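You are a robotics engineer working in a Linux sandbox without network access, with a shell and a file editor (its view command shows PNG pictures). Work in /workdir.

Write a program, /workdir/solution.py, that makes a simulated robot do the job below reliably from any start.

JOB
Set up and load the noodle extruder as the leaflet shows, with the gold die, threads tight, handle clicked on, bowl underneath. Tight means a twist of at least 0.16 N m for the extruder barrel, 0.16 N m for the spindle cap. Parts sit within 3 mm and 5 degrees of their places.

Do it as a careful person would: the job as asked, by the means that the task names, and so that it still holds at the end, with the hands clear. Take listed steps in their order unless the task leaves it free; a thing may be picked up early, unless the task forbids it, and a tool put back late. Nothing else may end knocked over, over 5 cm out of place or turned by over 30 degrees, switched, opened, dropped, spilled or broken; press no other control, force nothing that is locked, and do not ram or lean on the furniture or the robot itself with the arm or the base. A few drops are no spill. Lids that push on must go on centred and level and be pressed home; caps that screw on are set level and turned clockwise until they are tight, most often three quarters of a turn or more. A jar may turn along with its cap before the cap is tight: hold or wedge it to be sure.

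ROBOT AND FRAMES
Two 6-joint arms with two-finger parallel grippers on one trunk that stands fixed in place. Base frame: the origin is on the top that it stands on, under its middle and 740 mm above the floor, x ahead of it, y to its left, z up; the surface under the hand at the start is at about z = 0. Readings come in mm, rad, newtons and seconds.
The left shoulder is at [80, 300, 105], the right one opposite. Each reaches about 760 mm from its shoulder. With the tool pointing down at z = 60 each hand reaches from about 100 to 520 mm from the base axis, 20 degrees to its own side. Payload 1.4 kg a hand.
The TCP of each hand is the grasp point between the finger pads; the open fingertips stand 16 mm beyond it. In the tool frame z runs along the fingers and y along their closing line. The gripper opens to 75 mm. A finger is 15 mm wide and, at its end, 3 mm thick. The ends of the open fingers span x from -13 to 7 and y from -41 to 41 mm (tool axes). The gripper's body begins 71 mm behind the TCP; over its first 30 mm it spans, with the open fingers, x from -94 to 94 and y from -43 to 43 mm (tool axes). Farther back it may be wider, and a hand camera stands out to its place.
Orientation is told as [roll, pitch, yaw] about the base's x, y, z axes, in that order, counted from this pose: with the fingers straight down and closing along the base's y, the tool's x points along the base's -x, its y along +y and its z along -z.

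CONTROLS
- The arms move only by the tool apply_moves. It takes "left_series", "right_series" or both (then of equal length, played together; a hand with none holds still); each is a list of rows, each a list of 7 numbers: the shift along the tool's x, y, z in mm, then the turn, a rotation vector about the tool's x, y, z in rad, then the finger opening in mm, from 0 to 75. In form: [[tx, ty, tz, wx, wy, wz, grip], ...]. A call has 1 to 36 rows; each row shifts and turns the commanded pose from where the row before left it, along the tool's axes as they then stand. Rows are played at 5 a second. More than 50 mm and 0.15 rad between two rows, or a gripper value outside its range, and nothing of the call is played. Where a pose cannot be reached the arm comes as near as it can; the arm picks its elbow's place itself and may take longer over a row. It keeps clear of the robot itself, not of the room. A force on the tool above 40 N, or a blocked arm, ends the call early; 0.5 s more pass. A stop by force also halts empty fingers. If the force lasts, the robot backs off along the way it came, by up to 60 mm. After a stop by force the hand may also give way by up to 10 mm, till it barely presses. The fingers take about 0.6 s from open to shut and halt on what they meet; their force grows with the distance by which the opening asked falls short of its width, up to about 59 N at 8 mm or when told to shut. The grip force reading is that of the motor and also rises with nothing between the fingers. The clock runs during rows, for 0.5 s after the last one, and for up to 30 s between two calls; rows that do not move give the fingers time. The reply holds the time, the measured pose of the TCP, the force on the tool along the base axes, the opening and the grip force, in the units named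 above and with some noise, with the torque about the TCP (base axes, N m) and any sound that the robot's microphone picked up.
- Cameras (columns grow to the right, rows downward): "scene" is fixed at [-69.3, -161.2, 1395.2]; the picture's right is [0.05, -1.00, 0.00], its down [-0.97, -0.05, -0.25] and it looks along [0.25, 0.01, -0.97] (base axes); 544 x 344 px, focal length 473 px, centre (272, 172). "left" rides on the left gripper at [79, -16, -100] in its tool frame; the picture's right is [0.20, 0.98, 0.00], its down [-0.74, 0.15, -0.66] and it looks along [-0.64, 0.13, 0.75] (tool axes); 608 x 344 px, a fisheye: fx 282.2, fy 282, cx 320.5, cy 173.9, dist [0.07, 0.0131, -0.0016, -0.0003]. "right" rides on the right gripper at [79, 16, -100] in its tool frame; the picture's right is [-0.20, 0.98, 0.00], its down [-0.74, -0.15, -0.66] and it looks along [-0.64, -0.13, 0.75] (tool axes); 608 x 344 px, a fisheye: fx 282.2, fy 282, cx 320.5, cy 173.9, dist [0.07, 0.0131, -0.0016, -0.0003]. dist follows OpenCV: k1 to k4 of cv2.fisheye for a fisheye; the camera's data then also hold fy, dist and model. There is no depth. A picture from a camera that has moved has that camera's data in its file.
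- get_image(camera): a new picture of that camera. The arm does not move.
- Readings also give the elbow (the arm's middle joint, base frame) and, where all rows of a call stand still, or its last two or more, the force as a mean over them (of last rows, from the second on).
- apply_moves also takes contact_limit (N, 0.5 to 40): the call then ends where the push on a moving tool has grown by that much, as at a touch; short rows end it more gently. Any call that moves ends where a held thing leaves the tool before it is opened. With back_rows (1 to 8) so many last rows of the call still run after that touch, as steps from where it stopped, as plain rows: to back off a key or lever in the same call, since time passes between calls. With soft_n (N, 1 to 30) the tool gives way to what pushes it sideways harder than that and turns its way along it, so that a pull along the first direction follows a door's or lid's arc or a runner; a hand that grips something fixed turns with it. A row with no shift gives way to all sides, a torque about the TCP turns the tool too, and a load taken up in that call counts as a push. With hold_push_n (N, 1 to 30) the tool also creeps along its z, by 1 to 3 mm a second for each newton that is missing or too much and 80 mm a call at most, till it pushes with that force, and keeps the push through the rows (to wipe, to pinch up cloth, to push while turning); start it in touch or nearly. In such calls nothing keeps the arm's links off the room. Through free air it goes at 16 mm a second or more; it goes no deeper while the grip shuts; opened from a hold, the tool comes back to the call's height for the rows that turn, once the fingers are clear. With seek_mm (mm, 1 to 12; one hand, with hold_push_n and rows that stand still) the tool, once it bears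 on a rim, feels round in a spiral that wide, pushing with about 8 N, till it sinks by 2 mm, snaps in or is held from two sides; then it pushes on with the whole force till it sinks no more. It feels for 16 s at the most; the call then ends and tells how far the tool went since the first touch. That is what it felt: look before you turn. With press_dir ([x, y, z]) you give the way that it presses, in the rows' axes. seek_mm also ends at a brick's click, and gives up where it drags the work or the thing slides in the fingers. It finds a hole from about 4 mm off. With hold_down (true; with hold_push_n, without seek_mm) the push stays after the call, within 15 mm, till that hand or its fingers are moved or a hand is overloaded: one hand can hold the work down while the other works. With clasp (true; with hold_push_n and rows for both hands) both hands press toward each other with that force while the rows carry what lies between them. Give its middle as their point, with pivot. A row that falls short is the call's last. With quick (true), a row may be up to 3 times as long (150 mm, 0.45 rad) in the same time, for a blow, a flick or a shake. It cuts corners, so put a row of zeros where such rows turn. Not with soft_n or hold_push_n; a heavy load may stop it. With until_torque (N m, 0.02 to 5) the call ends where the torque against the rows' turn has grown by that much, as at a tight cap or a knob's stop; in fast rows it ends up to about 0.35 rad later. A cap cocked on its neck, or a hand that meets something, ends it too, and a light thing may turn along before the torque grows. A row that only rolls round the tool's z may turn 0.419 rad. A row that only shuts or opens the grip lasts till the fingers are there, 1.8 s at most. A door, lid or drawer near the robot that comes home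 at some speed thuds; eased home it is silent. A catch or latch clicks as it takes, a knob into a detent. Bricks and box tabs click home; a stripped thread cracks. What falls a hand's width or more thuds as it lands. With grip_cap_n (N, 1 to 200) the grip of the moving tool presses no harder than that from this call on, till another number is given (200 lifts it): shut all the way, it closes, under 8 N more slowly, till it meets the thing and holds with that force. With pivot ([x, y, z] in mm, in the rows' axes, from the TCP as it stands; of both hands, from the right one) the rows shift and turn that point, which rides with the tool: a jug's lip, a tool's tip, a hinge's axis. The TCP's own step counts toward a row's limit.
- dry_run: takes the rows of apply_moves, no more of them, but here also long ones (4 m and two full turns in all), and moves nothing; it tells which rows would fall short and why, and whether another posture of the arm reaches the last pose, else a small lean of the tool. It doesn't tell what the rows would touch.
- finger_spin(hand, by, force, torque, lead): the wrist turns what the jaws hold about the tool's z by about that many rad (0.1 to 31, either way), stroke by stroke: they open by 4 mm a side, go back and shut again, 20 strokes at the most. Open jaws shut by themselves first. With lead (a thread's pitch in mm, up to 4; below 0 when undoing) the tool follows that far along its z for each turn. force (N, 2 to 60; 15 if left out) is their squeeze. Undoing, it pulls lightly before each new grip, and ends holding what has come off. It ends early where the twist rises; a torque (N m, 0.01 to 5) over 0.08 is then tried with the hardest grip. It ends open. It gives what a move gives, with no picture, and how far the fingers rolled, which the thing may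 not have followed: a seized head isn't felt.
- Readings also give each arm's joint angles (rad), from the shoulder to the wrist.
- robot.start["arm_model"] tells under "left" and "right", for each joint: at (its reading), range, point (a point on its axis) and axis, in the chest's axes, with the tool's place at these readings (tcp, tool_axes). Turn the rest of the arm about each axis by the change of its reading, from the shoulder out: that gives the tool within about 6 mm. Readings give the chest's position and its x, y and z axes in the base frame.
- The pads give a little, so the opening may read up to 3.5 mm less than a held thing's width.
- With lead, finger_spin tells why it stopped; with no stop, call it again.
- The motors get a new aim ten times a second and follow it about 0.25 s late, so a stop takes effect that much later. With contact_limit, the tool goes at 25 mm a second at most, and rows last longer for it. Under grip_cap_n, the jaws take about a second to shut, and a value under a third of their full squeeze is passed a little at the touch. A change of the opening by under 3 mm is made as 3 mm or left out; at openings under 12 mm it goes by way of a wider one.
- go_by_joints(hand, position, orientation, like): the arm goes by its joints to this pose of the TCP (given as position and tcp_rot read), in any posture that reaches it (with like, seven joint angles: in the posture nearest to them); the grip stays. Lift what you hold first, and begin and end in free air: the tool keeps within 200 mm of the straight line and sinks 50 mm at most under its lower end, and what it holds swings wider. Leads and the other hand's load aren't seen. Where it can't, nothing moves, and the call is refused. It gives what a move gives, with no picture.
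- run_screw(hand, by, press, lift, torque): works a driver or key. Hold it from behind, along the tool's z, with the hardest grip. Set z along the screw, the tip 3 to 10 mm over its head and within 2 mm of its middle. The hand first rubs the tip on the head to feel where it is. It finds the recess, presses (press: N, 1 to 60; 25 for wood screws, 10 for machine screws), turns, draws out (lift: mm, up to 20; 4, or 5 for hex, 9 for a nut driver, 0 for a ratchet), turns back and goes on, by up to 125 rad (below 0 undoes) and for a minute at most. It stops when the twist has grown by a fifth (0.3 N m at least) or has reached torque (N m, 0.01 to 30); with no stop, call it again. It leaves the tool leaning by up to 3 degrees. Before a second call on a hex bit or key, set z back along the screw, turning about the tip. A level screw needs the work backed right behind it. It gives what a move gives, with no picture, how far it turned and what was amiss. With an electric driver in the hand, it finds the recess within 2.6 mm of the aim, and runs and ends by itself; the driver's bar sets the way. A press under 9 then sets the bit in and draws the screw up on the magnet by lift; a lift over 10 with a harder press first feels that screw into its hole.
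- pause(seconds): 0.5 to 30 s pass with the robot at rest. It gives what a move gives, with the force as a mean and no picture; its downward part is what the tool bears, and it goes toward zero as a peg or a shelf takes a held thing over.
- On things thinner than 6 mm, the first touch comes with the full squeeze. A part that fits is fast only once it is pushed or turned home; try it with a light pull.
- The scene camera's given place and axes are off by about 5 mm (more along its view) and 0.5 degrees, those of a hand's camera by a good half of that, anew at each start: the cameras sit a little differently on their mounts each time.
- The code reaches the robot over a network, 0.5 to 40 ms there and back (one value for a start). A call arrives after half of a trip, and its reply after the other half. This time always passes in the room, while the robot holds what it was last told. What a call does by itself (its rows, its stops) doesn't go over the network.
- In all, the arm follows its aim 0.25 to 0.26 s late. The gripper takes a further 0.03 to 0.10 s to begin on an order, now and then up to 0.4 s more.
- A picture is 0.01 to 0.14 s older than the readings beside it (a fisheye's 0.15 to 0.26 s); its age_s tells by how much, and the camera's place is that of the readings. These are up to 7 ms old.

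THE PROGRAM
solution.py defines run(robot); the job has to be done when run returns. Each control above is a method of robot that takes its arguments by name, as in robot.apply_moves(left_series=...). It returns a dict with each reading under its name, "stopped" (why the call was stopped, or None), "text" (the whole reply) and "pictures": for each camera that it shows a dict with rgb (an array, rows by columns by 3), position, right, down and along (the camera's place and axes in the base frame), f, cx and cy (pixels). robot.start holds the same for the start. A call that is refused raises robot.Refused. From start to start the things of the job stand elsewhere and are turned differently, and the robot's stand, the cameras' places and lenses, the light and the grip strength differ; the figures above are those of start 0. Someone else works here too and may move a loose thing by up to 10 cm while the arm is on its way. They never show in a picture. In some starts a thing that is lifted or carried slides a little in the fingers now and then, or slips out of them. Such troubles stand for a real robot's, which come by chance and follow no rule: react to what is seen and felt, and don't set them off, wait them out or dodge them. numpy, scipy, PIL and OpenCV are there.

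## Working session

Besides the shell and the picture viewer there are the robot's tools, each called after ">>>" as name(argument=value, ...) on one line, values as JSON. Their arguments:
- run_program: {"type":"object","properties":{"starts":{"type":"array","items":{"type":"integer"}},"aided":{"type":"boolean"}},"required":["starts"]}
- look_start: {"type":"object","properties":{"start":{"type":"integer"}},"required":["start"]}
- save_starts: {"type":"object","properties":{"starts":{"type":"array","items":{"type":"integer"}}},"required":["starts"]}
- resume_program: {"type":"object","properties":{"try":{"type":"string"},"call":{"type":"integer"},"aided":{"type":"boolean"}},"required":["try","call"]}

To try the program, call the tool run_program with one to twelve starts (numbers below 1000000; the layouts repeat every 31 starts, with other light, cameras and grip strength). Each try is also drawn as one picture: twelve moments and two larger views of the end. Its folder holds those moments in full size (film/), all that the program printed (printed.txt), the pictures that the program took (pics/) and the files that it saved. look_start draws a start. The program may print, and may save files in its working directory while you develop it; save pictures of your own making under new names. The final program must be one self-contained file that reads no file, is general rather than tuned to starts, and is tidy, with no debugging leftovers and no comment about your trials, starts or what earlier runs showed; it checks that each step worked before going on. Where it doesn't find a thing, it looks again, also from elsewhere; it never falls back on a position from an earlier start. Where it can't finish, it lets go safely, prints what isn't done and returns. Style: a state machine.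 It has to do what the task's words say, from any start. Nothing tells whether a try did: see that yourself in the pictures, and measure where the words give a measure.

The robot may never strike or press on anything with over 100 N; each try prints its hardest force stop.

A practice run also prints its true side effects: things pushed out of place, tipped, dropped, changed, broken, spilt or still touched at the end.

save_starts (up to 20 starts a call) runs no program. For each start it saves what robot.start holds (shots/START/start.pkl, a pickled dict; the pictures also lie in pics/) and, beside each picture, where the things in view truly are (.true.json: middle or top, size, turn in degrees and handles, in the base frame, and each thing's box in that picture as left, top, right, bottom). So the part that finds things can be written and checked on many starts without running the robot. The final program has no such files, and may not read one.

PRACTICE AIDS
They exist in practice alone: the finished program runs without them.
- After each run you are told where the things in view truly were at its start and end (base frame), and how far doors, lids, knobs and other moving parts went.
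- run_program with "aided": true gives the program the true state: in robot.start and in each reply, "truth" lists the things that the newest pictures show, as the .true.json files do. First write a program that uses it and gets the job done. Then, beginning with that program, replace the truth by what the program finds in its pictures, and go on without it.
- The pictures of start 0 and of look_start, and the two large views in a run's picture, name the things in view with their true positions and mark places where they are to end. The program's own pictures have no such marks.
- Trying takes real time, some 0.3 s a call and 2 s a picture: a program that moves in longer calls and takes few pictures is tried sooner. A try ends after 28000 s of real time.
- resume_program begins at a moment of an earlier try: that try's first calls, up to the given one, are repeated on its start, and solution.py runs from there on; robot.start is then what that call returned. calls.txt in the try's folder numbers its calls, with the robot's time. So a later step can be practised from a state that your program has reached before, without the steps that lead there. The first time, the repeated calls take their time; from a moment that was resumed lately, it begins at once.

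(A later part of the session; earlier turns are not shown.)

View /workdir/view/a.png

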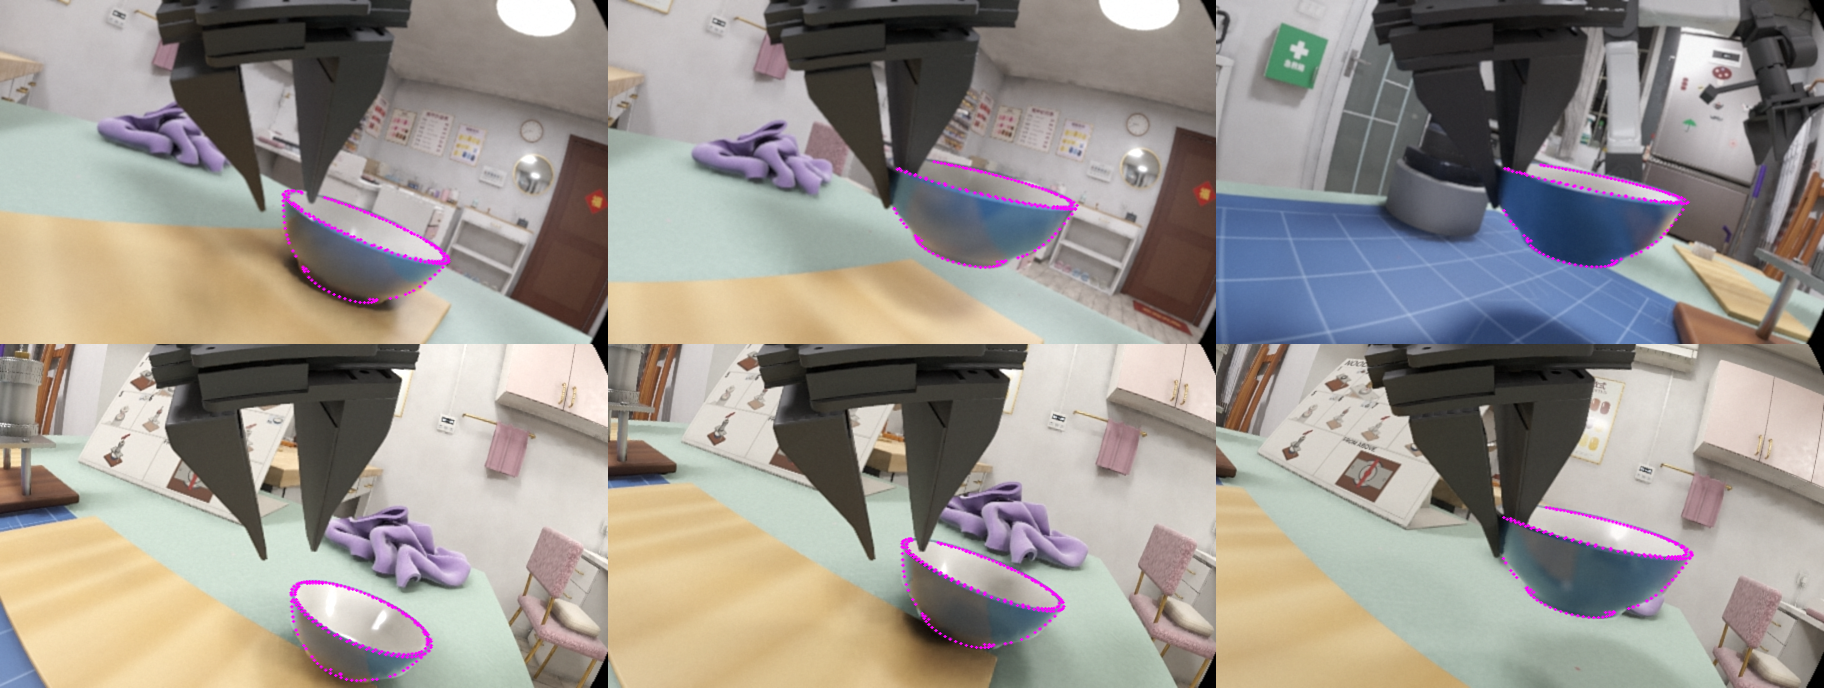

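```bash
cd /workdir; wc -l src/*.py; cat src/00_head.py src/10_geometry.py src/50_parts.py
```

```text
   31 src/00_head.py
   80 src/10_geometry.py
  110 src/20_shapes.py
  105 src/30_kinematics.py
  263 src/40_calibration.py
   87 src/50_parts.py
  251 src/55_vision.py
  159 src/60_arm.py
  186 src/70_cell.py
  175 src/75_steps.py
  461 src/80_job.py
 1908 total
"""Sets up and loads the noodle extruder in the order of its leaflet.

The hand cameras survey the table, which also calibrates the arms. Parts are
found and measured by fitting edge models to the pictures. A state machine then
takes each part through finding, picking, placing, fastening and checking.

Lengths are in mm, angles in rad, forces in N. A pose is a 4 x 4 matrix; most
functions also take whole stacks of them.
"""
import itertools
from copy import copy
from dataclasses import dataclass, field, replace
from enum import Enum, auto
from functools import cached_property
from operator import itemgetter

import cv2
import numpy as np
from scipy import ndimage, sparse
from scipy.sparse.csgraph import connected_components, dijkstra
from scipy.spatial import ConvexHull
from scipy.spatial.distance import cdist
from scipy.spatial.transform import Rotation

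DEG = np.pi / 180
X, Y, Z = np.eye(3)
first = itemgetter(0)


class Setback(Exception):
    """A move or a check did not come out as planned."""
# ------------------------------------------------------------------ geometry

def norm(v):
    return np.sqrt((v * v).sum(-1))


def unit(v):
    return v / (norm(v)[..., None] + 1e-12)


def skew(v):
    s = np.zeros(v.shape + (3,))
    s[..., 2, 1], s[..., 0, 2], s[..., 1, 0] = v[..., 0], v[..., 1], v[..., 2]
    return s - np.swapaxes(s, -1, -2)


def shift(v):
    v = np.asarray(v, float)
    pose = np.zeros(v.shape[:-1] + (4, 4)) + np.eye(4)
    pose[..., :3, 3] = v
    return pose


def turn(axis, angle):
    """The rotation about a unit axis through the origin."""
    angle, k = np.asarray(angle, float)[..., None, None], skew(axis)
    matrix = np.sin(angle) * k + (1 - np.cos(angle)) * (k @ k)
    pose = np.zeros(matrix.shape[:-2] + (4, 4)) + np.eye(4)
    pose[..., :3, :3] += matrix
    return pose


def spin(vector):
    return turn(unit(vector), norm(vector))


def rotvec(pose):
    return Rotation.from_matrix(pose[..., :3, :3]).as_rotvec()


def inverse(pose):
    return np.linalg.inv(pose)


def apply(pose, points):
    return np.asarray(points, float) @ np.swapaxes(pose[..., :3, :3], -1, -2) + (
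        pose[..., None, :3, 3] if pose.ndim > 2 else pose[:3, 3])


def about(point, pose):
    """The same rotation, about an axis through the point."""
    return shift(point) @ pose @ shift(-np.asarray(point))


def between(a, b):
    """The shortest rotation that takes direction a to direction b."""
    axis = np.cross(a, b)
    return turn(unit(axis) if norm(axis) > 1e-9 else X, np.arctan2(norm(axis), a @ b))


def line(a, b, step):
    """Poses along the straight way from a to b, without a."""
    twist, way = rotvec(inverse(a) @ b), b[:3, 3] - a[:3, 3]
    count = int(np.ceil(max(norm(way), 300 * norm(twist), 1e-3) / step))
    t = np.arange(1, count + 1)[:, None] / count
    return shift(t * way) @ a @ spin(t * twist)


def tilt_of(pose):
    return np.arccos(np.clip(pose[..., 2, 2], -1, 1))


def heading_of(vector):
    return np.arctan2(vector[..., 1], vector[..., 0])


def segment_distance(points, a, b):
    way = b - a
    t = np.clip(((points - a) * way).sum(-1) / (way * way).sum(-1), 0, 1)
    return norm(points - a - t[..., None] * way)
# --------------------------------------------------------------------- parts

@dataclass(eq=False)
class Part:
    """A thing's shapes in its own frame (z up when assembled), and where it is believed to be.

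    A part that is mounted on another becomes one of its shapes.
    """
    name: str
    shapes: list
    colours: tuple
    centre: float         # height of the middle of its bulk
    radius: float         # of its bulk
    rests: tuple          # tilts (degrees) at which it may lie about
    falls: tuple = ()     # further tilts at which it may end up
    mass: float = 0.0     # kg
    round: bool = True
    soft: bool = False
    marks: list = field(default_factory=list)  # colours, height and radius of further patches to spot it by
    pose: np.ndarray = None

    @property
    def middle(self):
        return apply(self.pose, self.centre * Z)

    @property
    def corners(self):
        return apply(self.pose, np.vstack([shape.corners for shape in self.shapes]))

    def at(self, pose):
        return replace(self, pose=pose)

    def distance(self, points):
        local = apply(inverse(self.pose), points)
        return np.min([shape.distance(local) for shape in self.shapes], 0)

    def overlaps(self, other):
        return (other.distance(self.middle) < 0.6 * self.radius or other.distance(self.corners).min() < -12
                or other.round and norm(self.middle - other.middle) < 0.8 * (self.radius + other.radius))

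    def hides(self, eye, points):
        back = inverse(self.pose)
        eye, points = apply(back, eye), apply(back, points)
        return np.any([shape.hides(eye, points) for shape in self.shapes], 0)

    def edges(self, eye, step):
        """Points and directions along the edges that can be seen from the eye."""
        own_eye = apply(inverse(self.pose), eye)
        points, along = map(np.vstack, zip(*(shape.edges(own_eye, step) for shape in self.shapes)))
        seen = ~np.any([shape.hides(own_eye, points) for shape in self.shapes], 0)
        return apply(self.pose, points[seen]), along[seen] @ self.pose[:3, :3].T


def make_parts():
    die = [(0, 0), (21.2, 0), (21.8, 0.8), (21.8, 21.8), (20.8, 21.8), (20.8, 1.6), (0, 1.6)]
    stand = [Box([-80, -65, 0], [80, 55, 7.3], drawn=False), Box([-90, -75, 7.3], [90, 64.5, 15]),
             Lathe([(5.4, 15), (5.4, 76)], at=(70, 0, 0)), Lathe([(5.4, 15), (5.4, 76)], at=(-70, 0, 0)),
             Box([-80, -34, 76], [80, 34, 81.3]),
             Lathe([(26.3, 81.3), (26.3, 93), (22.9, 93), (22.9, 81.3), (17.8, 81.3)], (1, 2, 4))]
    barrel = [Lathe([(27.6, 15), (27.6, 0), (30, 0), (30, 15), (22.6, 15)], (1, 2, 3)),
              Lathe([(25, 15), (25, 78), (22.6, 78), (22.6, 15)], (1, 2))]
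    cap = [Lathe([(0, 24.5), (25.9, 24.5), (25.9, 0), (28.7, 0), (28.7, 29.6), (0, 29.6)], (2, 3, 4)),
           Lathe([(10, 29.6), (10, 39.5), (0, 39.5)], (1,)),
           Lathe([(5.3, 39.5), (5.3, 81.5), (3.7, 81.5), (3.7, 91.8), (0, 91.8)], (3,))]
    dough = [Lathe([(0, 0), (16, 0), (19, 3.5), (19, 58.5), (16, 62), (0, 62)], (1, 4))]
    piston = [Lathe([(0, 0), (21, 0), (22, 1), (22, 9.3), (0, 9.3)], (2, 3)),
              Lathe([(7.6, 9.3), (7.6, 23.6), (0, 23.6)], (1,))]
    handle = [Lathe([(0, 0.3), (11.7, 0.3), (11.7, 21.4), (0, 21.4)], (1, 2)),
              Bar([8, -6.8, 4.8], [54.6, 6.8, 19.4], 4), Bar([-54.6, -6.8, 4.8], [-8, 6.8, 19.4], 4)]
    bowl = [Lathe([(0, 0), (24.5, 0), (25.5, 3), (32, 7), (37.5, 12), (42, 18), (45, 24), (47.5, 30), (50.2, 37.2), (47.6, 37.2),
                   (37, 17), (0, 6)], (1, 8, 9))]
    metal, gold = ("steel", "white"), ("gold", "pale gold")
    return {part.name: part for part in (
        Part("stand", stand, ("brown",), 10, 60, (0,), round=False),
        Part("bowl", bowl, ("white",), 24, 36, (0, 13), (), 0.12),
        Part("handle", handle, ("red",), 12, 11, (0,), (90, 180), 0.03, round=False),
        Part("gold die", [Lathe(die, (2, 3, 5))], gold, 11, 17, (0, 15), (90, 180), 0.05),
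        Part("slotted die", [Lathe(die, (2, 3))], metal, 11, 17, (0, 15)),
        Part("barrel", barrel, metal, 39, 25, (95,), (0, 180), 0.15),
        Part("dough", dough, ("dough",), 31, 19, (0, 90), (), 0.08, soft=True),
        Part("piston", piston, ("white",), 7, 16, (0, 15), (90, 135), 0.02),
        Part("cap", cap, metal, 14, 22, (75, 92, 108), (0,), 0.15, marks=[(gold, 35, 9)]))}


def fixture(name, shapes, pose=np.eye(4)):
    """A thing that is only in the way."""
    return Part(name, shapes, (), 0, 0, (), pose=pose)
```

```bash
cd /workdir; cat src/60_arm.py
```

```text
# ------------------------------------------------------------ driving an arm

OPEN = 75.0


class Arm:
    """Moves one arm to true poses, and keeps its readings and what it holds."""

    def __init__(self, robot, name):
        self.robot, self.name, self.side = robot, name, SIDES[name]
        self.model = Model(self.side)
        self.mirror = np.array([self.side, 1, 1, 1, self.side, self.side])
        self.opening, self.load, self.hold = OPEN, None, None
        self.q, self.way, self.sounds = np.zeros(6), np.zeros(6), ""
        self.read(robot.start)
        self.aim = self.goal = self.probe = None
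        # The joints are led by their drift, and by their friction in the direction of the move.
        self.drift, self.friction, self.heading = np.zeros(6), np.array([0.3, 0.3, 0.3, 0.4, 0.4, 0.4]) * DEG, np.zeros(6)

    def read(self, reply):
        raw = reply[f"{self.name}_joint angles"]
        q = self.mirror * [-raw[0], raw[1], raw[3], raw[4], raw[5] - np.pi / 2, raw[6]]
        self.way, self.q = np.where(np.abs(q - self.q) > 0.006, np.sign(q - self.q), self.way), q
        self.width = reply[f"{self.name}_grip_width"]
        self.force, self.torque = np.array(reply[f"{self.name}_force"]), np.array(reply[f"{self.name}_torque"])
        self.sounds += reply["text"].partition("heard")[2].partition("\n")[0]

    @property
    def tool(self):
        return self.model.tool(self.q, self.way)

    @property
    def carried(self):
        """The load at its place, as the fingers have squashed it."""
        load, pose = self.load, self.tool @ self.hold
        if not load.soft:
            return load.at(pose)
        squash = np.diag([1, np.clip((self.width + 0.5) / (2 * load.radius), 0.7, 1), 1, 1])
        return replace(load, shapes=[load.at(squash)], pose=pose)

    @property
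    def hand(self):
        return fixture("hand", hand_solids(self.width, 1.5), self.tool)

    def balls(self, frames, opening, loaded):
        """Centres and radii of balls that cover the links, the hand and its load, in this order."""
        balls = hand_balls(self.side, opening)
        if loaded and self.load is not None:
            held = self.load.at(self.hold)
            balls = np.vstack([balls, [*held.middle, 0.7 * held.radius], np.pad(held.corners[::5], ((0, 0), (0, 1)))])
        links = apply(frames[..., LINK_BALLS[:, 0], :, :], LINK_BALLS[:, None, 1:4])[..., 0, :]
        return (np.concatenate([links, apply(frames[..., 6, :, :], balls[:, :3])], -2),
                np.r_[LINK_BALLS[:, 4], balls[:, 3]])

    def take_over(self):
        """Makes the commanded pose known again, by commanding the present one."""
        self.aim = np.clip(self.q + self.give(self.q), LOWEST + 0.02, HIGHEST - 0.02)
        pose = forward(self.side, self.aim)
        self.read(self.robot.go_by_joints(hand=self.name, position=pose[:3, 3].tolist(),
                                          orientation=Rotation.from_matrix((pose @ DOWN)[:3, :3]).as_euler("xyz").tolist()))
        self.goal, self.drift = self.tool, np.zeros(6)

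    def give(self, q, push=(0, 0, 0)):
        """How far the soft joints must be led to bear the load and to push with it."""
        frames = link_frames(self.side, q)
        if self.load is None:
            return joint_torques(frames, frames[..., 6, :3, 3], push) / STIFFNESS
        centre = (frames[..., 6, :, :] @ self.hold @ [0, 0, self.load.centre, 1])[..., :3]
        return joint_torques(frames, centre, 9.81 * self.load.mass * Z + push) / STIFFNESS

    def play(self, aims, **options):
        """Plays one row for each set of joint angles; raises Setback where the arm does not follow."""
        if not np.isfinite(aims).all():
            raise Setback("a pose is out of reach")
        aims = np.clip(aims, LOWEST + 0.01, HIGHEST - 0.01)
        poses = [forward(self.side, self.aim)]
        for pose in forward(self.side, aims):
            poses.extend(line(poses[-1], pose, 44))
        steps = inverse(np.array(poses[:-1])) @ poses[1:]
        rows = np.c_[steps[:, :3, 3], rotvec(steps), np.full(len(steps), self.opening)].round(6)
        for begin in range(0, len(rows), 36):
            reply = self.robot.apply_moves(**{f"{self.name}_series": rows[begin:begin + 36].tolist()}, **options)
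            self.read(reply)
            if reply["stopped"] or "out of reach" in reply["text"]:
                self.take_over()
                raise Setback(reply["stopped"] or f"the {self.name} arm fell short")
        self.aim = aims[-1]

    def rest(self, rows=3, **options):
        self.play(np.tile(self.aim, (rows, 1)), **options)

    def travel(self, corners):
        """Goes through the corners along straight lines in joint space, gently at each."""
        path, pace = [], 30 if self.load is None else 22
        for a, b in zip([self.aim - self.give(self.aim)] + list(corners), corners):
            t = np.linspace(0, np.pi, int(1.57 * joint_distance(a, b) / pace) + 3)[1:, None]
            path.extend(a + (b - a) * (1 - np.cos(t)) / 2)
        path = np.array(path + [path[-1]] * 2)
        self.play(path + self.give(path))
        self.goal, self.drift = self.model.tool(path[-1]), np.zeros(6)

    def follow(self, poses, push=(0, 0, 0), still=1, **options):
        """Plays one row for each true pose."""
        path = self.model.joints(np.array([self.tool, *poses]))
        headings = np.tanh(np.diff(path, axis=0) / (0.03 * DEG))
        aims = path[1:] + self.give(path[1:], np.array(push)) + self.drift + headings * self.friction
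        self.goal, self.heading = poses[-1], headings[-1]
        self.play(np.vstack([aims] + [aims[-1]] * still), **options)

    def glide(self, pose, step=10):
        self.follow(line(self.goal, pose, step))

    def correct(self, pose, gain=0.4):
        """Learns drift and friction from what the joints lack to the pose."""
        lack = np.nan_to_num(self.model.joints(pose) - self.model.joints(self.tool))
        self.drift = np.clip(self.drift + gain * lack, -3 * DEG, 3 * DEG)
        self.friction = np.clip(self.friction + gain * lack * self.heading, 0.05 * DEG, 1.2 * DEG)

    def settle(self, pose, tolerance=1.2, point=(0, 0, 0), step=10):
        """Glides to the pose and works off what a point of the tool lacks to its place."""
        self.glide(pose, step)
        for _ in range(9):
            self.correct(pose)
            off = misfit(self.tool, pose, apply(pose, point))
            if norm(off[:3] * [1, 1, 0.6]) < tolerance and norm(off[3:]) < 1.2 * DEG * tolerance ** 0.5:
                return
            self.follow([pose])
        if norm(off[:3]) > 5:
            raise Setback(f"the {self.name} hand is held back")

    def relax(self):
        """Stops pushing on whatever the hand touches."""
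        self.follow([self.tool])

    def open(self, opening=OPEN):
        self.opening = float(opening)
        self.rest(3)

    def shut(self, force):
        self.opening = 0.0
        self.rest(1, grip_cap_n=force)
        for _ in range(6):
            before = self.width
            self.rest(2)
            if before - self.width < 0.6:
                break

    def view(self, reply):
        self.probe = View(reply["pictures"][self.name], self.model, self.q, self.way, self.width)
        return copy(self.probe)

    def would_see(self, q, points, blockers):
        """The share of the points that the camera would show from these joint angles."""
        self.probe.place(self.model.tool(q))
        return self.probe.shows(points, blockers).mean()

    def look(self):
        self.rest(2)
        return self.view(self.robot.get_image(camera=self.name))
```

```bash
cd /workdir; cat src/70_cell.py src/75_steps.py
```

```text
# --------------------------------------------------------- room to move in

# Joint angles of the left arm from which its camera sees its half of the table, all well above it.
SURVEY = np.array([
    [-8, -8, 118, 81, 44, -89], [-4, -34, 128, 75, 48, -101], [-69, -16, 133, 75, 60, -82], [-63, -35, 122, 73, 24, -50],
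    [-45, -18, 108, 82, -18, -57], [-83, -31, 117, 81, 16, 63], [48, -17, 111, 81, -8, 2], [12, -26, 116, 78, -2, 27],
    [-51, -8, 131, -26, 15, 64], [-9, -21, 137, 18, -57, 99], [8, -30, 133, 56, -58, 85], [61, -33, 137, 65, -52, 90],
    [-35, 18, 58, 79, -19, 89], [-58, -3, 95, 72, 21, 70], [44, -6, 98, 79, -39, -43], [81, -29, 121, 78, -19, -69],
    [34, -34, 115, 69, -14, -25]]) * DEG
PARK = np.array([15, -20, 100, 70, 0, 0]) * DEG
UNSURVEYED = fixture("far side", [Box([525, -900, 0], [900, 900, 95]), Box([640, -900, 0], [900, 900, 900])])
CUBE = np.array(list(itertools.product((-1, 1), repeat=3)))
POLE = np.array([[0, 0, 0], [-60, 0, 900.0]])


class Cell:
    """The arms and the things on the table; finds free ways and viewpoints among them."""

    def __init__(self, robot):
        self.arms = [Arm(robot, name) for name in SIDES]
        self.parts, self.table = make_parts(), 0.0
        self.stand = self.parts["stand"]
        self.fixtures, self.whereabouts = [], {}
        self.random = np.random.default_rng(0)

    def partner(self, arm):
        return self.arms[arm is self.arms[0]]

    def things(self, *without):
        """What is known to stand on the table."""
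        without += tuple(arm.load for arm in self.arms)
        things = [part for part in [*self.parts.values(), *self.fixtures] if part.pose is not None and part not in without]
        if self.stand.pose is None and self.stand in self.whereabouts and self.stand not in without:
            last = self.whereabouts[self.stand]
            top = self.stand.at(last).corners[:, 2].max()
            things.append(fixture("stand, somewhere", [Box([-180, -135, 0], [180, 135, top])], last))
        return things

    def lose(self, part, pose):
        """Notes that the part is not at this pose, though probably near it."""
        self.whereabouts[part], part.pose = pose, None

    def confirm(self, part, views, *others):
        """Refines the pose of a thing that stands still; raises Setback if it is not there."""
        if not views:
            return
        blockers = [*self.things(part), *others, *(arm.hand for arm in self.arms)]
        turns = turn(Z, np.array([0] if part.round else [-8, -4, 0, 4, 8]) * DEG)
        lined = max((line_up(part, pose, views, 3, 3) for pose in about(part.middle, turns) @ part.pose), key=first)[1]
        (support,), (fitted,) = best_fit([[part.at(part.pose)], [part.at(lined)]], [(5, 5)], views,
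                                         [0] + [2.5] * (len(views) - 1), blockers)
        if support < 0.35:
            self.lose(part, part.pose)
            raise Setback(f"the {part.name} is not where it was")
        part.pose = fitted.pose

    def gaps(self, arm, q, opening, loaded=True, without=None, partner_at=None):
        """For each set of joint angles: the height over the table, the gap to things, and that to the robot."""
        centres, radii = arm.balls(arm.model.frames(q), opening, loaded)
        height = centres[..., 2] - self.table
        near = np.min([thing.distance(centres) for thing in [*self.things(without), UNSURVEYED]], 0)

        # The controller guards the robot by the readings alone, and wants a wide berth.
        frames, partner = link_frames(arm.side, q), self.partner(arm)
        centres, foot = arm.balls(frames, opening, loaded)[0], np.array([60, 300 * arm.side, 0])
        hand, shoulder, elbow = centres[:, len(LINK_BALLS):], frames[:, None, 1, :3, 3], frames[:, None, 2, :3, 3]
        own = np.minimum(segment_distance(centres, *POLE) - 50, norm(centres) - 88)
        own[:, len(LINK_BALLS):] = np.min([own[:, len(LINK_BALLS):], segment_distance(hand, foot, foot + 60 * Z) - 70,
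                                           norm(hand - shoulder) - 65, segment_distance(hand, shoulder, elbow) - 45], 0)
        for angles in [partner.q] if partner_at is None else partner_at:
            others, sizes = partner.balls(link_frames(partner.side, angles), partner.opening, True)
            own = np.minimum(own, (cdist(centres.reshape(-1, 3), others) - sizes - 60).min(1).reshape(own.shape))
        # Over the shoulder's upright axis, the controller would swing the whole arm round.
        outreach = ((frames[:, 4, :3, 3] - foot) * frames[:, 0, :3, 0]).sum(1)
        own = np.minimum(own, outreach[:, None] - 60 + radii)
        return (np.array([height, near, own]) - radii).min(-1).T

    def detours(self, arm, ends):
        """Random joint angles around and above the straight ways between the two ends, the nearest first."""
        tools, normal = arm.model.tool(ends), self.random.normal
        share, scatter = self.random.uniform(-0.5, 1.5, (120, 1)).clip(0, 1), self.random.uniform(0.2, 1, (120, 1))
        offsets = share * (tools[1] - tools[0])[:3, 3] + scatter * normal([0, 0, 80], [80, 80, 60], (120, 3))
        q = np.vstack([arm.model.joints(shift(offsets) @ tools[0] @ spin(share * rotvec(inverse(tools[0]) @ tools[1]))),
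                       ends[0] + share * (ends[1] - ends[0])
                       + scatter * normal([0, -15, -5, 5, 0, 0], [25, 25, 25, 30, 20, 20], (120, 6)) * DEG,
                       PARK * arm.mirror])
        q = q[joint_room(q) > 2 * DEG]
        return q[np.argsort(joint_distance(q[:, None], ends).sum(1))]

    def route(self, arm, goal, margin):
        """Corners of a way in joint space that keeps the margin, less near its ends; None if none is found.

        A tree of paths grows from either end, till the two meet.
        """
        ends = np.array([arm.q, goal])
        at_ends = self.gaps(arm, ends, arm.opening) - 1.5

        def free(q):
            growth = joint_distance(q[:, None], ends)[..., None] * [0.15, 0.15, 0.02]
            needed = np.minimum((at_ends + growth).min(1), [margin + BOARD, margin, 3])
            return (self.gaps(arm, q, arm.opening) > needed).all(1)

        def reach(a, b):
            way = np.linspace(a, b, int(joint_distance(a, b) / 14) + 3)
            clear = free(way[1:])
            return b if clear.all() else way[int(0.75 * clear.argmin())]

        def grow(tree, target):
            path = min(tree, key=lambda each: joint_distance(each[-1], target))
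            tree.append([*path, reach(path[-1], target)])
            return tree[-1]

        trees, detours = ([[arm.q]], [[goal]]), self.detours(arm, ends)
        for count, target in enumerate([goal, *detours[free(detours)]]):
            one = grow(trees[count % 2], target)
            other = grow(trees[1 - count % 2], one[-1])
            if other[-1] is one[-1]:
                path, corners = (one + other[-2::-1])[::(-1) ** count], []
                while len(path) > 1:
                    path = path[next((i for i in range(len(path) - 1, 1, -1) if reach(path[0], path[i]) is path[i]), 1):]
                    corners.append(path[0])
                return corners
        return None

    def way(self, arm, goal):
        """The route with as wide a berth as there is."""
        routes = (self.route(arm, goal, margin) for margin in (70, 40, 20, 12) if joint_room(goal) > 0)
        return next((corners for corners in routes if corners is not None), None)

    def go(self, arm, goal):
        corners = self.way(arm, goal)
        if corners is None:
            raise Setback(f"no free way for the {arm.name} arm")
        arm.travel(corners)

    def park(self, arm):
        if joint_distance(arm.q, PARK * arm.mirror) > 30:
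            self.go(arm, PARK * arm.mirror)

    def viewpoint(self, arm, target, distance, elevation, unlike=(), partner_at=None):
        """Cost and joint angles of a clear view of the target, as square as may be to those from the eyes in `unlike`."""
        heading, roll, rise, sideways, upward, scale = self.random.uniform(
            [-180, -180, 8, -30, 8, 0.9], [180, 180, 85, 30, 26, 1.8], (12000, 6)).T
        cameras = (shift(target) @ turn(Z, heading * DEG) @ turn(Y, (90 + rise) * DEG) @ turn(Z, roll * DEG)
                   @ shift(-distance * scale[:, None] * Z) @ turn(Y, sideways * DEG) @ turn(X, -upward * DEG))
        q = arm.model.joints(cameras @ inverse(arm.model.mount))
        eyes = cameras[:, :3, 3]
        cost = 1.5 * scale + ((rise - elevation) / 35) ** 2 + joint_distance(q, arm.q) / 3000
        for eye in unlike:
            cost += 2 * (unit(eyes - target) @ unit(eye - target)) ** 2
        order = np.flatnonzero(joint_room(q) > 3 * DEG)
        order = order[np.argsort(cost[order])]
        partner = self.partner(arm)
        others, sizes = partner.balls(partner.model.frames(partner.q if partner_at is None else partner_at[0]), 40, False)
        tall = [thing for thing in self.things() if thing.distance(target) > 30]
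        around = target + np.vstack([CUBE * 25, CUBE * 25, CUBE * [70, 70, 20] - 55 * Z])
        around[:, 2] = np.maximum(around[:, 2], 10)
        options = [(np.inf, np.full(6, np.nan))]
        for batch in np.array_split(order, len(order) // 150 + 1) if len(order) else ():
            for i in batch[(self.gaps(arm, q[batch], arm.opening, partner_at=partner_at) > [60, 50, 8]).all(1)]:
                clear = (segment_distance(others[:, None], eyes[i], around[:8]) > sizes[:, None]).all(0).mean()
                options.append((cost[i] + 4 * (1 - arm.would_see(q[i], around, tall)) + 2 * (1 - clear), q[i]))
            if len(options) > 120:
                break
        return min(options, key=first)

    def look_at(self, arms, target, distance, elevation, unlike=(), partner_at=None):
        """A view of the target by the arm that has the best one, in a list that is empty if none has."""
        for _ in range(3):
            options = [(*self.viewpoint(arm, target, distance, elevation, unlike, partner_at), arm) for arm in arms]
            cost, q, arm = min(options, key=first)
            corners = self.way(arm, q) if np.isfinite(cost) else None
            if corners is not None:
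                arm.travel(corners)
                return [arm.look()]
        return []

    def sweep(self, arm):
        """Views of the arm's half of the table, from other places each time."""
        q = SURVEY * arm.mirror + self.random.uniform(-6, 6, SURVEY.shape) * DEG
        views = []
        for angles in q[(joint_room(q) > 0) & (self.gaps(arm, q, arm.opening) > [60, 30, 8]).all(1)]:
            self.go(arm, angles)
            views.append(arm.look())
        self.park(arm)
        return views
# ------------------------------------------------- the steps and their grasps

class State(Enum):
    SURVEY, FIND, PICK, SET_DOWN, CARRY, SEAT, SCREW, PRESS, CHECK, RECOVER, FINISH, END = (auto() for _ in range(12))


SPINS = turn(Z, np.arange(0, 360, 10) * DEG)


def grips(heights, leans, depth, rolls=(0, 180), swings=(0,), out=0):
    """Tool poses in a part's frame; the pads meet it `depth` beyond the TCP and `out` from its axis."""
    return np.array([shift([-out, 0, height]) @ turn(Y, -lean * DEG) @ DOWN @ turn(Z, roll * DEG)
                     @ turn(Y, swing * DEG) @ shift(-depth * Z)
                     for height, lean, roll, swing in itertools.product(heights, leans, rolls, swings)])


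def backed_off(tools, distance):
    """The tool poses drawn back and up, along the pads."""
    closing = tools[..., :3, 1]
    return shift(distance * unit(Z - closing[..., 2:] * closing - tools[..., :3, 2])) @ tools


@dataclass
class Step:
    """How one part is held and put on. Heights are those of its foot over the stand's."""
    name: str
    holds: np.ndarray
    width: float          # between the fingers that hold it
    force: float          # of the grip
    entry: float          # height at which it meets the assembly,
    release: float        # at which it is let go,
    seat: float           # and at which it is home
    lays: tuple = (0,)    # tilts at which it may be set down
    opening: float = OPEN
    parting: float = OPEN  # the opening that lets go of it
    twins: np.ndarray = field(default_factory=SPINS.copy)  # turns that leave its shape as it is
    fastening: State = State.CHECK
    working: np.ndarray = None  # tool poses for screwing or pressing it
    play: float = 2.2     # how far off the axis it may end
    sideways: bool = False

    def fits(self, width):
        """Whether fingers that have shut to this width can be holding the part."""
        return 0.85 * self.width - 2 < width < self.width + 12

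    @property
    def places(self):
        """The part's poses at the release, in the stand's frame; the bowl's make room for the hand by leaning to it."""
        return shift(self.release * Z) @ SPINS @ turn(Y, -4 * DEG * self.sideways)

    def ways_in(self, stand, tools):
        """Lists of tool poses that lead from free air to just over the entry, given the poses at the release."""
        over = self.entry - self.release + 7
        if not self.sideways:
            return [[shift(height * Z) @ tools for height in (over + 28, over)]]
        side = np.sign((tools[..., :3, 3:] - stand[:3, 3:])[..., 0] @ stand[:3, 1])[..., None] * stand[:3, 1]
        return [[shift(96 * out * side + (over + up) * Z) @ about(stand[:3, 3], turn(Z, out * swing * DEG)) @ tools
                 for out, up in ((1, 30), (1, 3), (0.5, 2), (0, 0))] for swing in (0, -30, 30)]


def make_steps():
    both_ends = np.vstack([SPINS, about(31 * Z, DOWN) @ SPINS])
    return [
        Step("gold die", grips([16], [12, 22, 35, 65], 10), 43.6, 25, 93, 86, 81.3, opening=70, parting=54),
        Step("barrel", np.vstack([grips([44, 58], [35, 50, 65, 80, 90], 3), grips([8], [100, 115, 130], 3)]), 49.2, 30, 93, 87, 81.3, (0, 95),
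             fastening=State.SCREW, working=grips([58], [22, 30, 42], 4, [0])),
        Step("dough", grips([51], [20, 32, 45, 60, 75], 6), 34, 2, 159.3, 130, 84, (0, 90), parting=55, twins=both_ends, play=5),
        Step("piston", grips([19], [12, 25, 35, 45, 65], 10), 14.8, 20, 159.3, 149, 146, opening=50, parting=24),
        Step("cap", grips([15], [45, 60, 72, 85, 100, 115], 3), 56.8, 30, 159.3, 153, 147, (0, 90),
             fastening=State.SCREW, working=grips([15], [42, 52], 3, [0])),
        Step("handle", grips([13], [25, 30, 35, 45, 55], 8), 23, 55, 239, 229.5, 227.5, opening=55, parting=50,
             twins=SPINS[::18], fastening=State.PRESS, working=grips([21.4], [25, 35, 45, 55], 16)),
        Step("bowl", grips([25], [27], 8, (90, -90), (-40,), 42.5), 3.6, 40, 15, 15, 15,
             opening=22, parting=14, sideways=True)]


class Planner:
    """Chooses arms and grasps by the room that they leave."""

    def __init__(self, cell):
        self.cell, self.spots = cell, np.zeros((0, 3))

    def effort(self, arm, tools, opening, without=None, floor=BOARD):
        """The cost of taking the tool through the poses along axis 0; infinite where it cannot go."""
        q = np.moveaxis(arm.model.joints(np.array(tools)), 0, -2)
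        room = joint_room(q).min(-1) / DEG - 2.5
        cost, able = np.full(room.shape, np.inf), room > 0
        if able.any():
            parked = [PARK * self.cell.partner(arm).mirror]
            gaps = self.cell.gaps(arm, q[able].reshape(-1, 6), opening, False, without, parked)
            gaps = gaps.reshape(able.sum(), -1, 3).min(1)
            slack = np.c_[room[able] / 6, (gaps + [2 - floor, 2, 0]) / [3, 4, 5]]
            cost[able] = np.where((slack > 0).all(1), (1 / slack.clip(1e-6)).sum(1), np.inf)
            cost[able] += 0.2 * np.maximum(BOARD - gaps[:, 0], 0)
        return cost

    def on_table(self, step, arm, pose, holds, twins):
        """Costs and tool poses, by hold and twin, of taking the part from the pose or leaving it there."""
        part, tools = self.cell.parts[step.name], pose @ twins @ holds[:, None]
        floor = np.clip(part.at(pose).corners[:, 2].min() - self.cell.table, -3, BOARD + 2)
        cost = self.effort(arm, [backed_off(tools, d) for d in (0, 25, 65)], step.opening, part, floor)
        return cost + max(0, -arm.side * pose[1, 3]) / 150, tools

    def on_stand(self, step, arm, holds):
        """Costs by way in, hold and spin, and tool poses by hold and spin, of putting the part on the assembly."""
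        stand, part = self.cell.stand.pose, self.cell.parts[step.name]
        tools = stand @ step.places @ holds[:, None]
        cost = np.maximum([self.effort(arm, way, step.width, part) for way in step.ways_in(stand, tools)],
                          self.effort(arm, [tools, backed_off(tools, 45)], step.parting, part))
        return cost + 2.5 * (not part.round) * np.abs(SPINS[:, 0, 0]), tools

    def lay_poses(self, step):
        """Ways for the part to rest on free and bare places of the table."""
        part = self.cell.parts[step.name]
        room = np.min([thing.distance(self.spots + 20 * Z) for thing in self.cell.things(part)], 0)
        free, chosen = self.spots[room > 70], []
        for spot in free[np.argsort(-np.minimum(room[room > 70], 110) + 0.3 * norm(free - [290, 0, 0]))]:
            if len(chosen) < 7 and all(norm(spot - other) > 80 for other in chosen):
                chosen.append(spot)
        return [shift(spot + self.cell.table * Z) @ pose for spot in chosen for pose in resting_poses(part, step.lays, 8)]

    def by_arm(self, step, pose=None):
        """The least cost for each arm and hold at a pose on the table, or else on the assembly."""
        return np.array([self.on_stand(step, arm, step.holds)[0].min((0, 2)) if pose is None else
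                         self.on_table(step, arm, pose, step.holds, step.twins)[0].min(1) for arm in self.cell.arms])

    def pick(self, step):
        """The arm, its hold, and whether the part has to be set down on the way; names the part's pose to suit."""
        pose = self.cell.parts[step.name].pose
        here, home = self.by_arm(step, pose), self.by_arm(step)
        total, relayed = here + home, False
        if total.min() > 12 and not (step.sideways and np.isfinite(total.min())):
            stops = [self.by_arm(step, lay) for lay in self.lay_poses(step)]
            detour = np.min([here + stop + (stop + home).min() for stop in stops] + [here + np.inf], 0)
            if detour.min() + 4 < total.min():
                total, relayed = detour, True
        if np.isinf(total.min()):
            raise Setback(f"no grasp takes the {step.name} to its place")
        index, hold = np.unravel_index(total.argmin(), total.shape)
        cost = self.on_table(step, self.cell.arms[index], pose, step.holds[[hold]], step.twins)[0]
        self.cell.parts[step.name].pose = pose @ step.twins[cost[0].argmin()]
        return self.cell.arms[index], step.holds[hold], relayed

    def set_down(self, step, arm):
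        """The tool pose at which to leave the held part, so that it can best be taken on from there."""
        home, options = self.by_arm(step), []
        for lay in self.lay_poses(step):
            cost, tools = self.on_table(step, arm, lay, inverse(arm.hold)[None], step.twins)
            if np.isfinite(cost.min()):
                options.append((cost.min() + min((self.by_arm(step, lay) + home).min(), 500), tools[0, cost.argmin()]))
        if not options:
            raise Setback(f"no room to set the {step.name} down")
        return min(options, key=first)[1]

    def stroke(self, step):
        """The arm, the grip and the falling angles of the longest stroke that screws the part on."""
        angles, options = np.arange(360, -360, -5) * DEG, []
        for arm, grip in itertools.product(self.cell.arms, step.working):
            tools = self.cell.stand.pose @ shift(step.release * Z) @ turn(Z, angles) @ grip
            cost = self.effort(arm, [tools, shift(-6 * Z) @ tools, backed_off(tools, 40)], OPEN)
            for run, in ndimage.find_objects(ndimage.label(cost < 9)[0]):
                options.append((min(len(angles[run]), 30) - cost[run].mean(), arm, grip, angles[run][:30]))
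        if not options or len(max(options, key=first)[3]) < 7:
            raise Setback(f"no room to turn the {step.name}")
        return max(options, key=first)[1:]

    def poke(self, step, pose):
        """The arm and the most upright tool pose at which shut fingers press on the part."""
        tools = pose @ SPINS @ step.working[:, None]
        cost = np.array([self.effort(arm, [shift(height * Z) @ tools for height in (10, 35)], 0) for arm in self.cell.arms])
        cost += 6 * tools[..., 2, 2]
        index, *which = np.unravel_index(cost.argmin(), cost.shape)
        if np.isinf(cost.min()):
            raise Setback(f"no room to press the {step.name}")
        return self.cell.arms[index], tools[tuple(which)]
```

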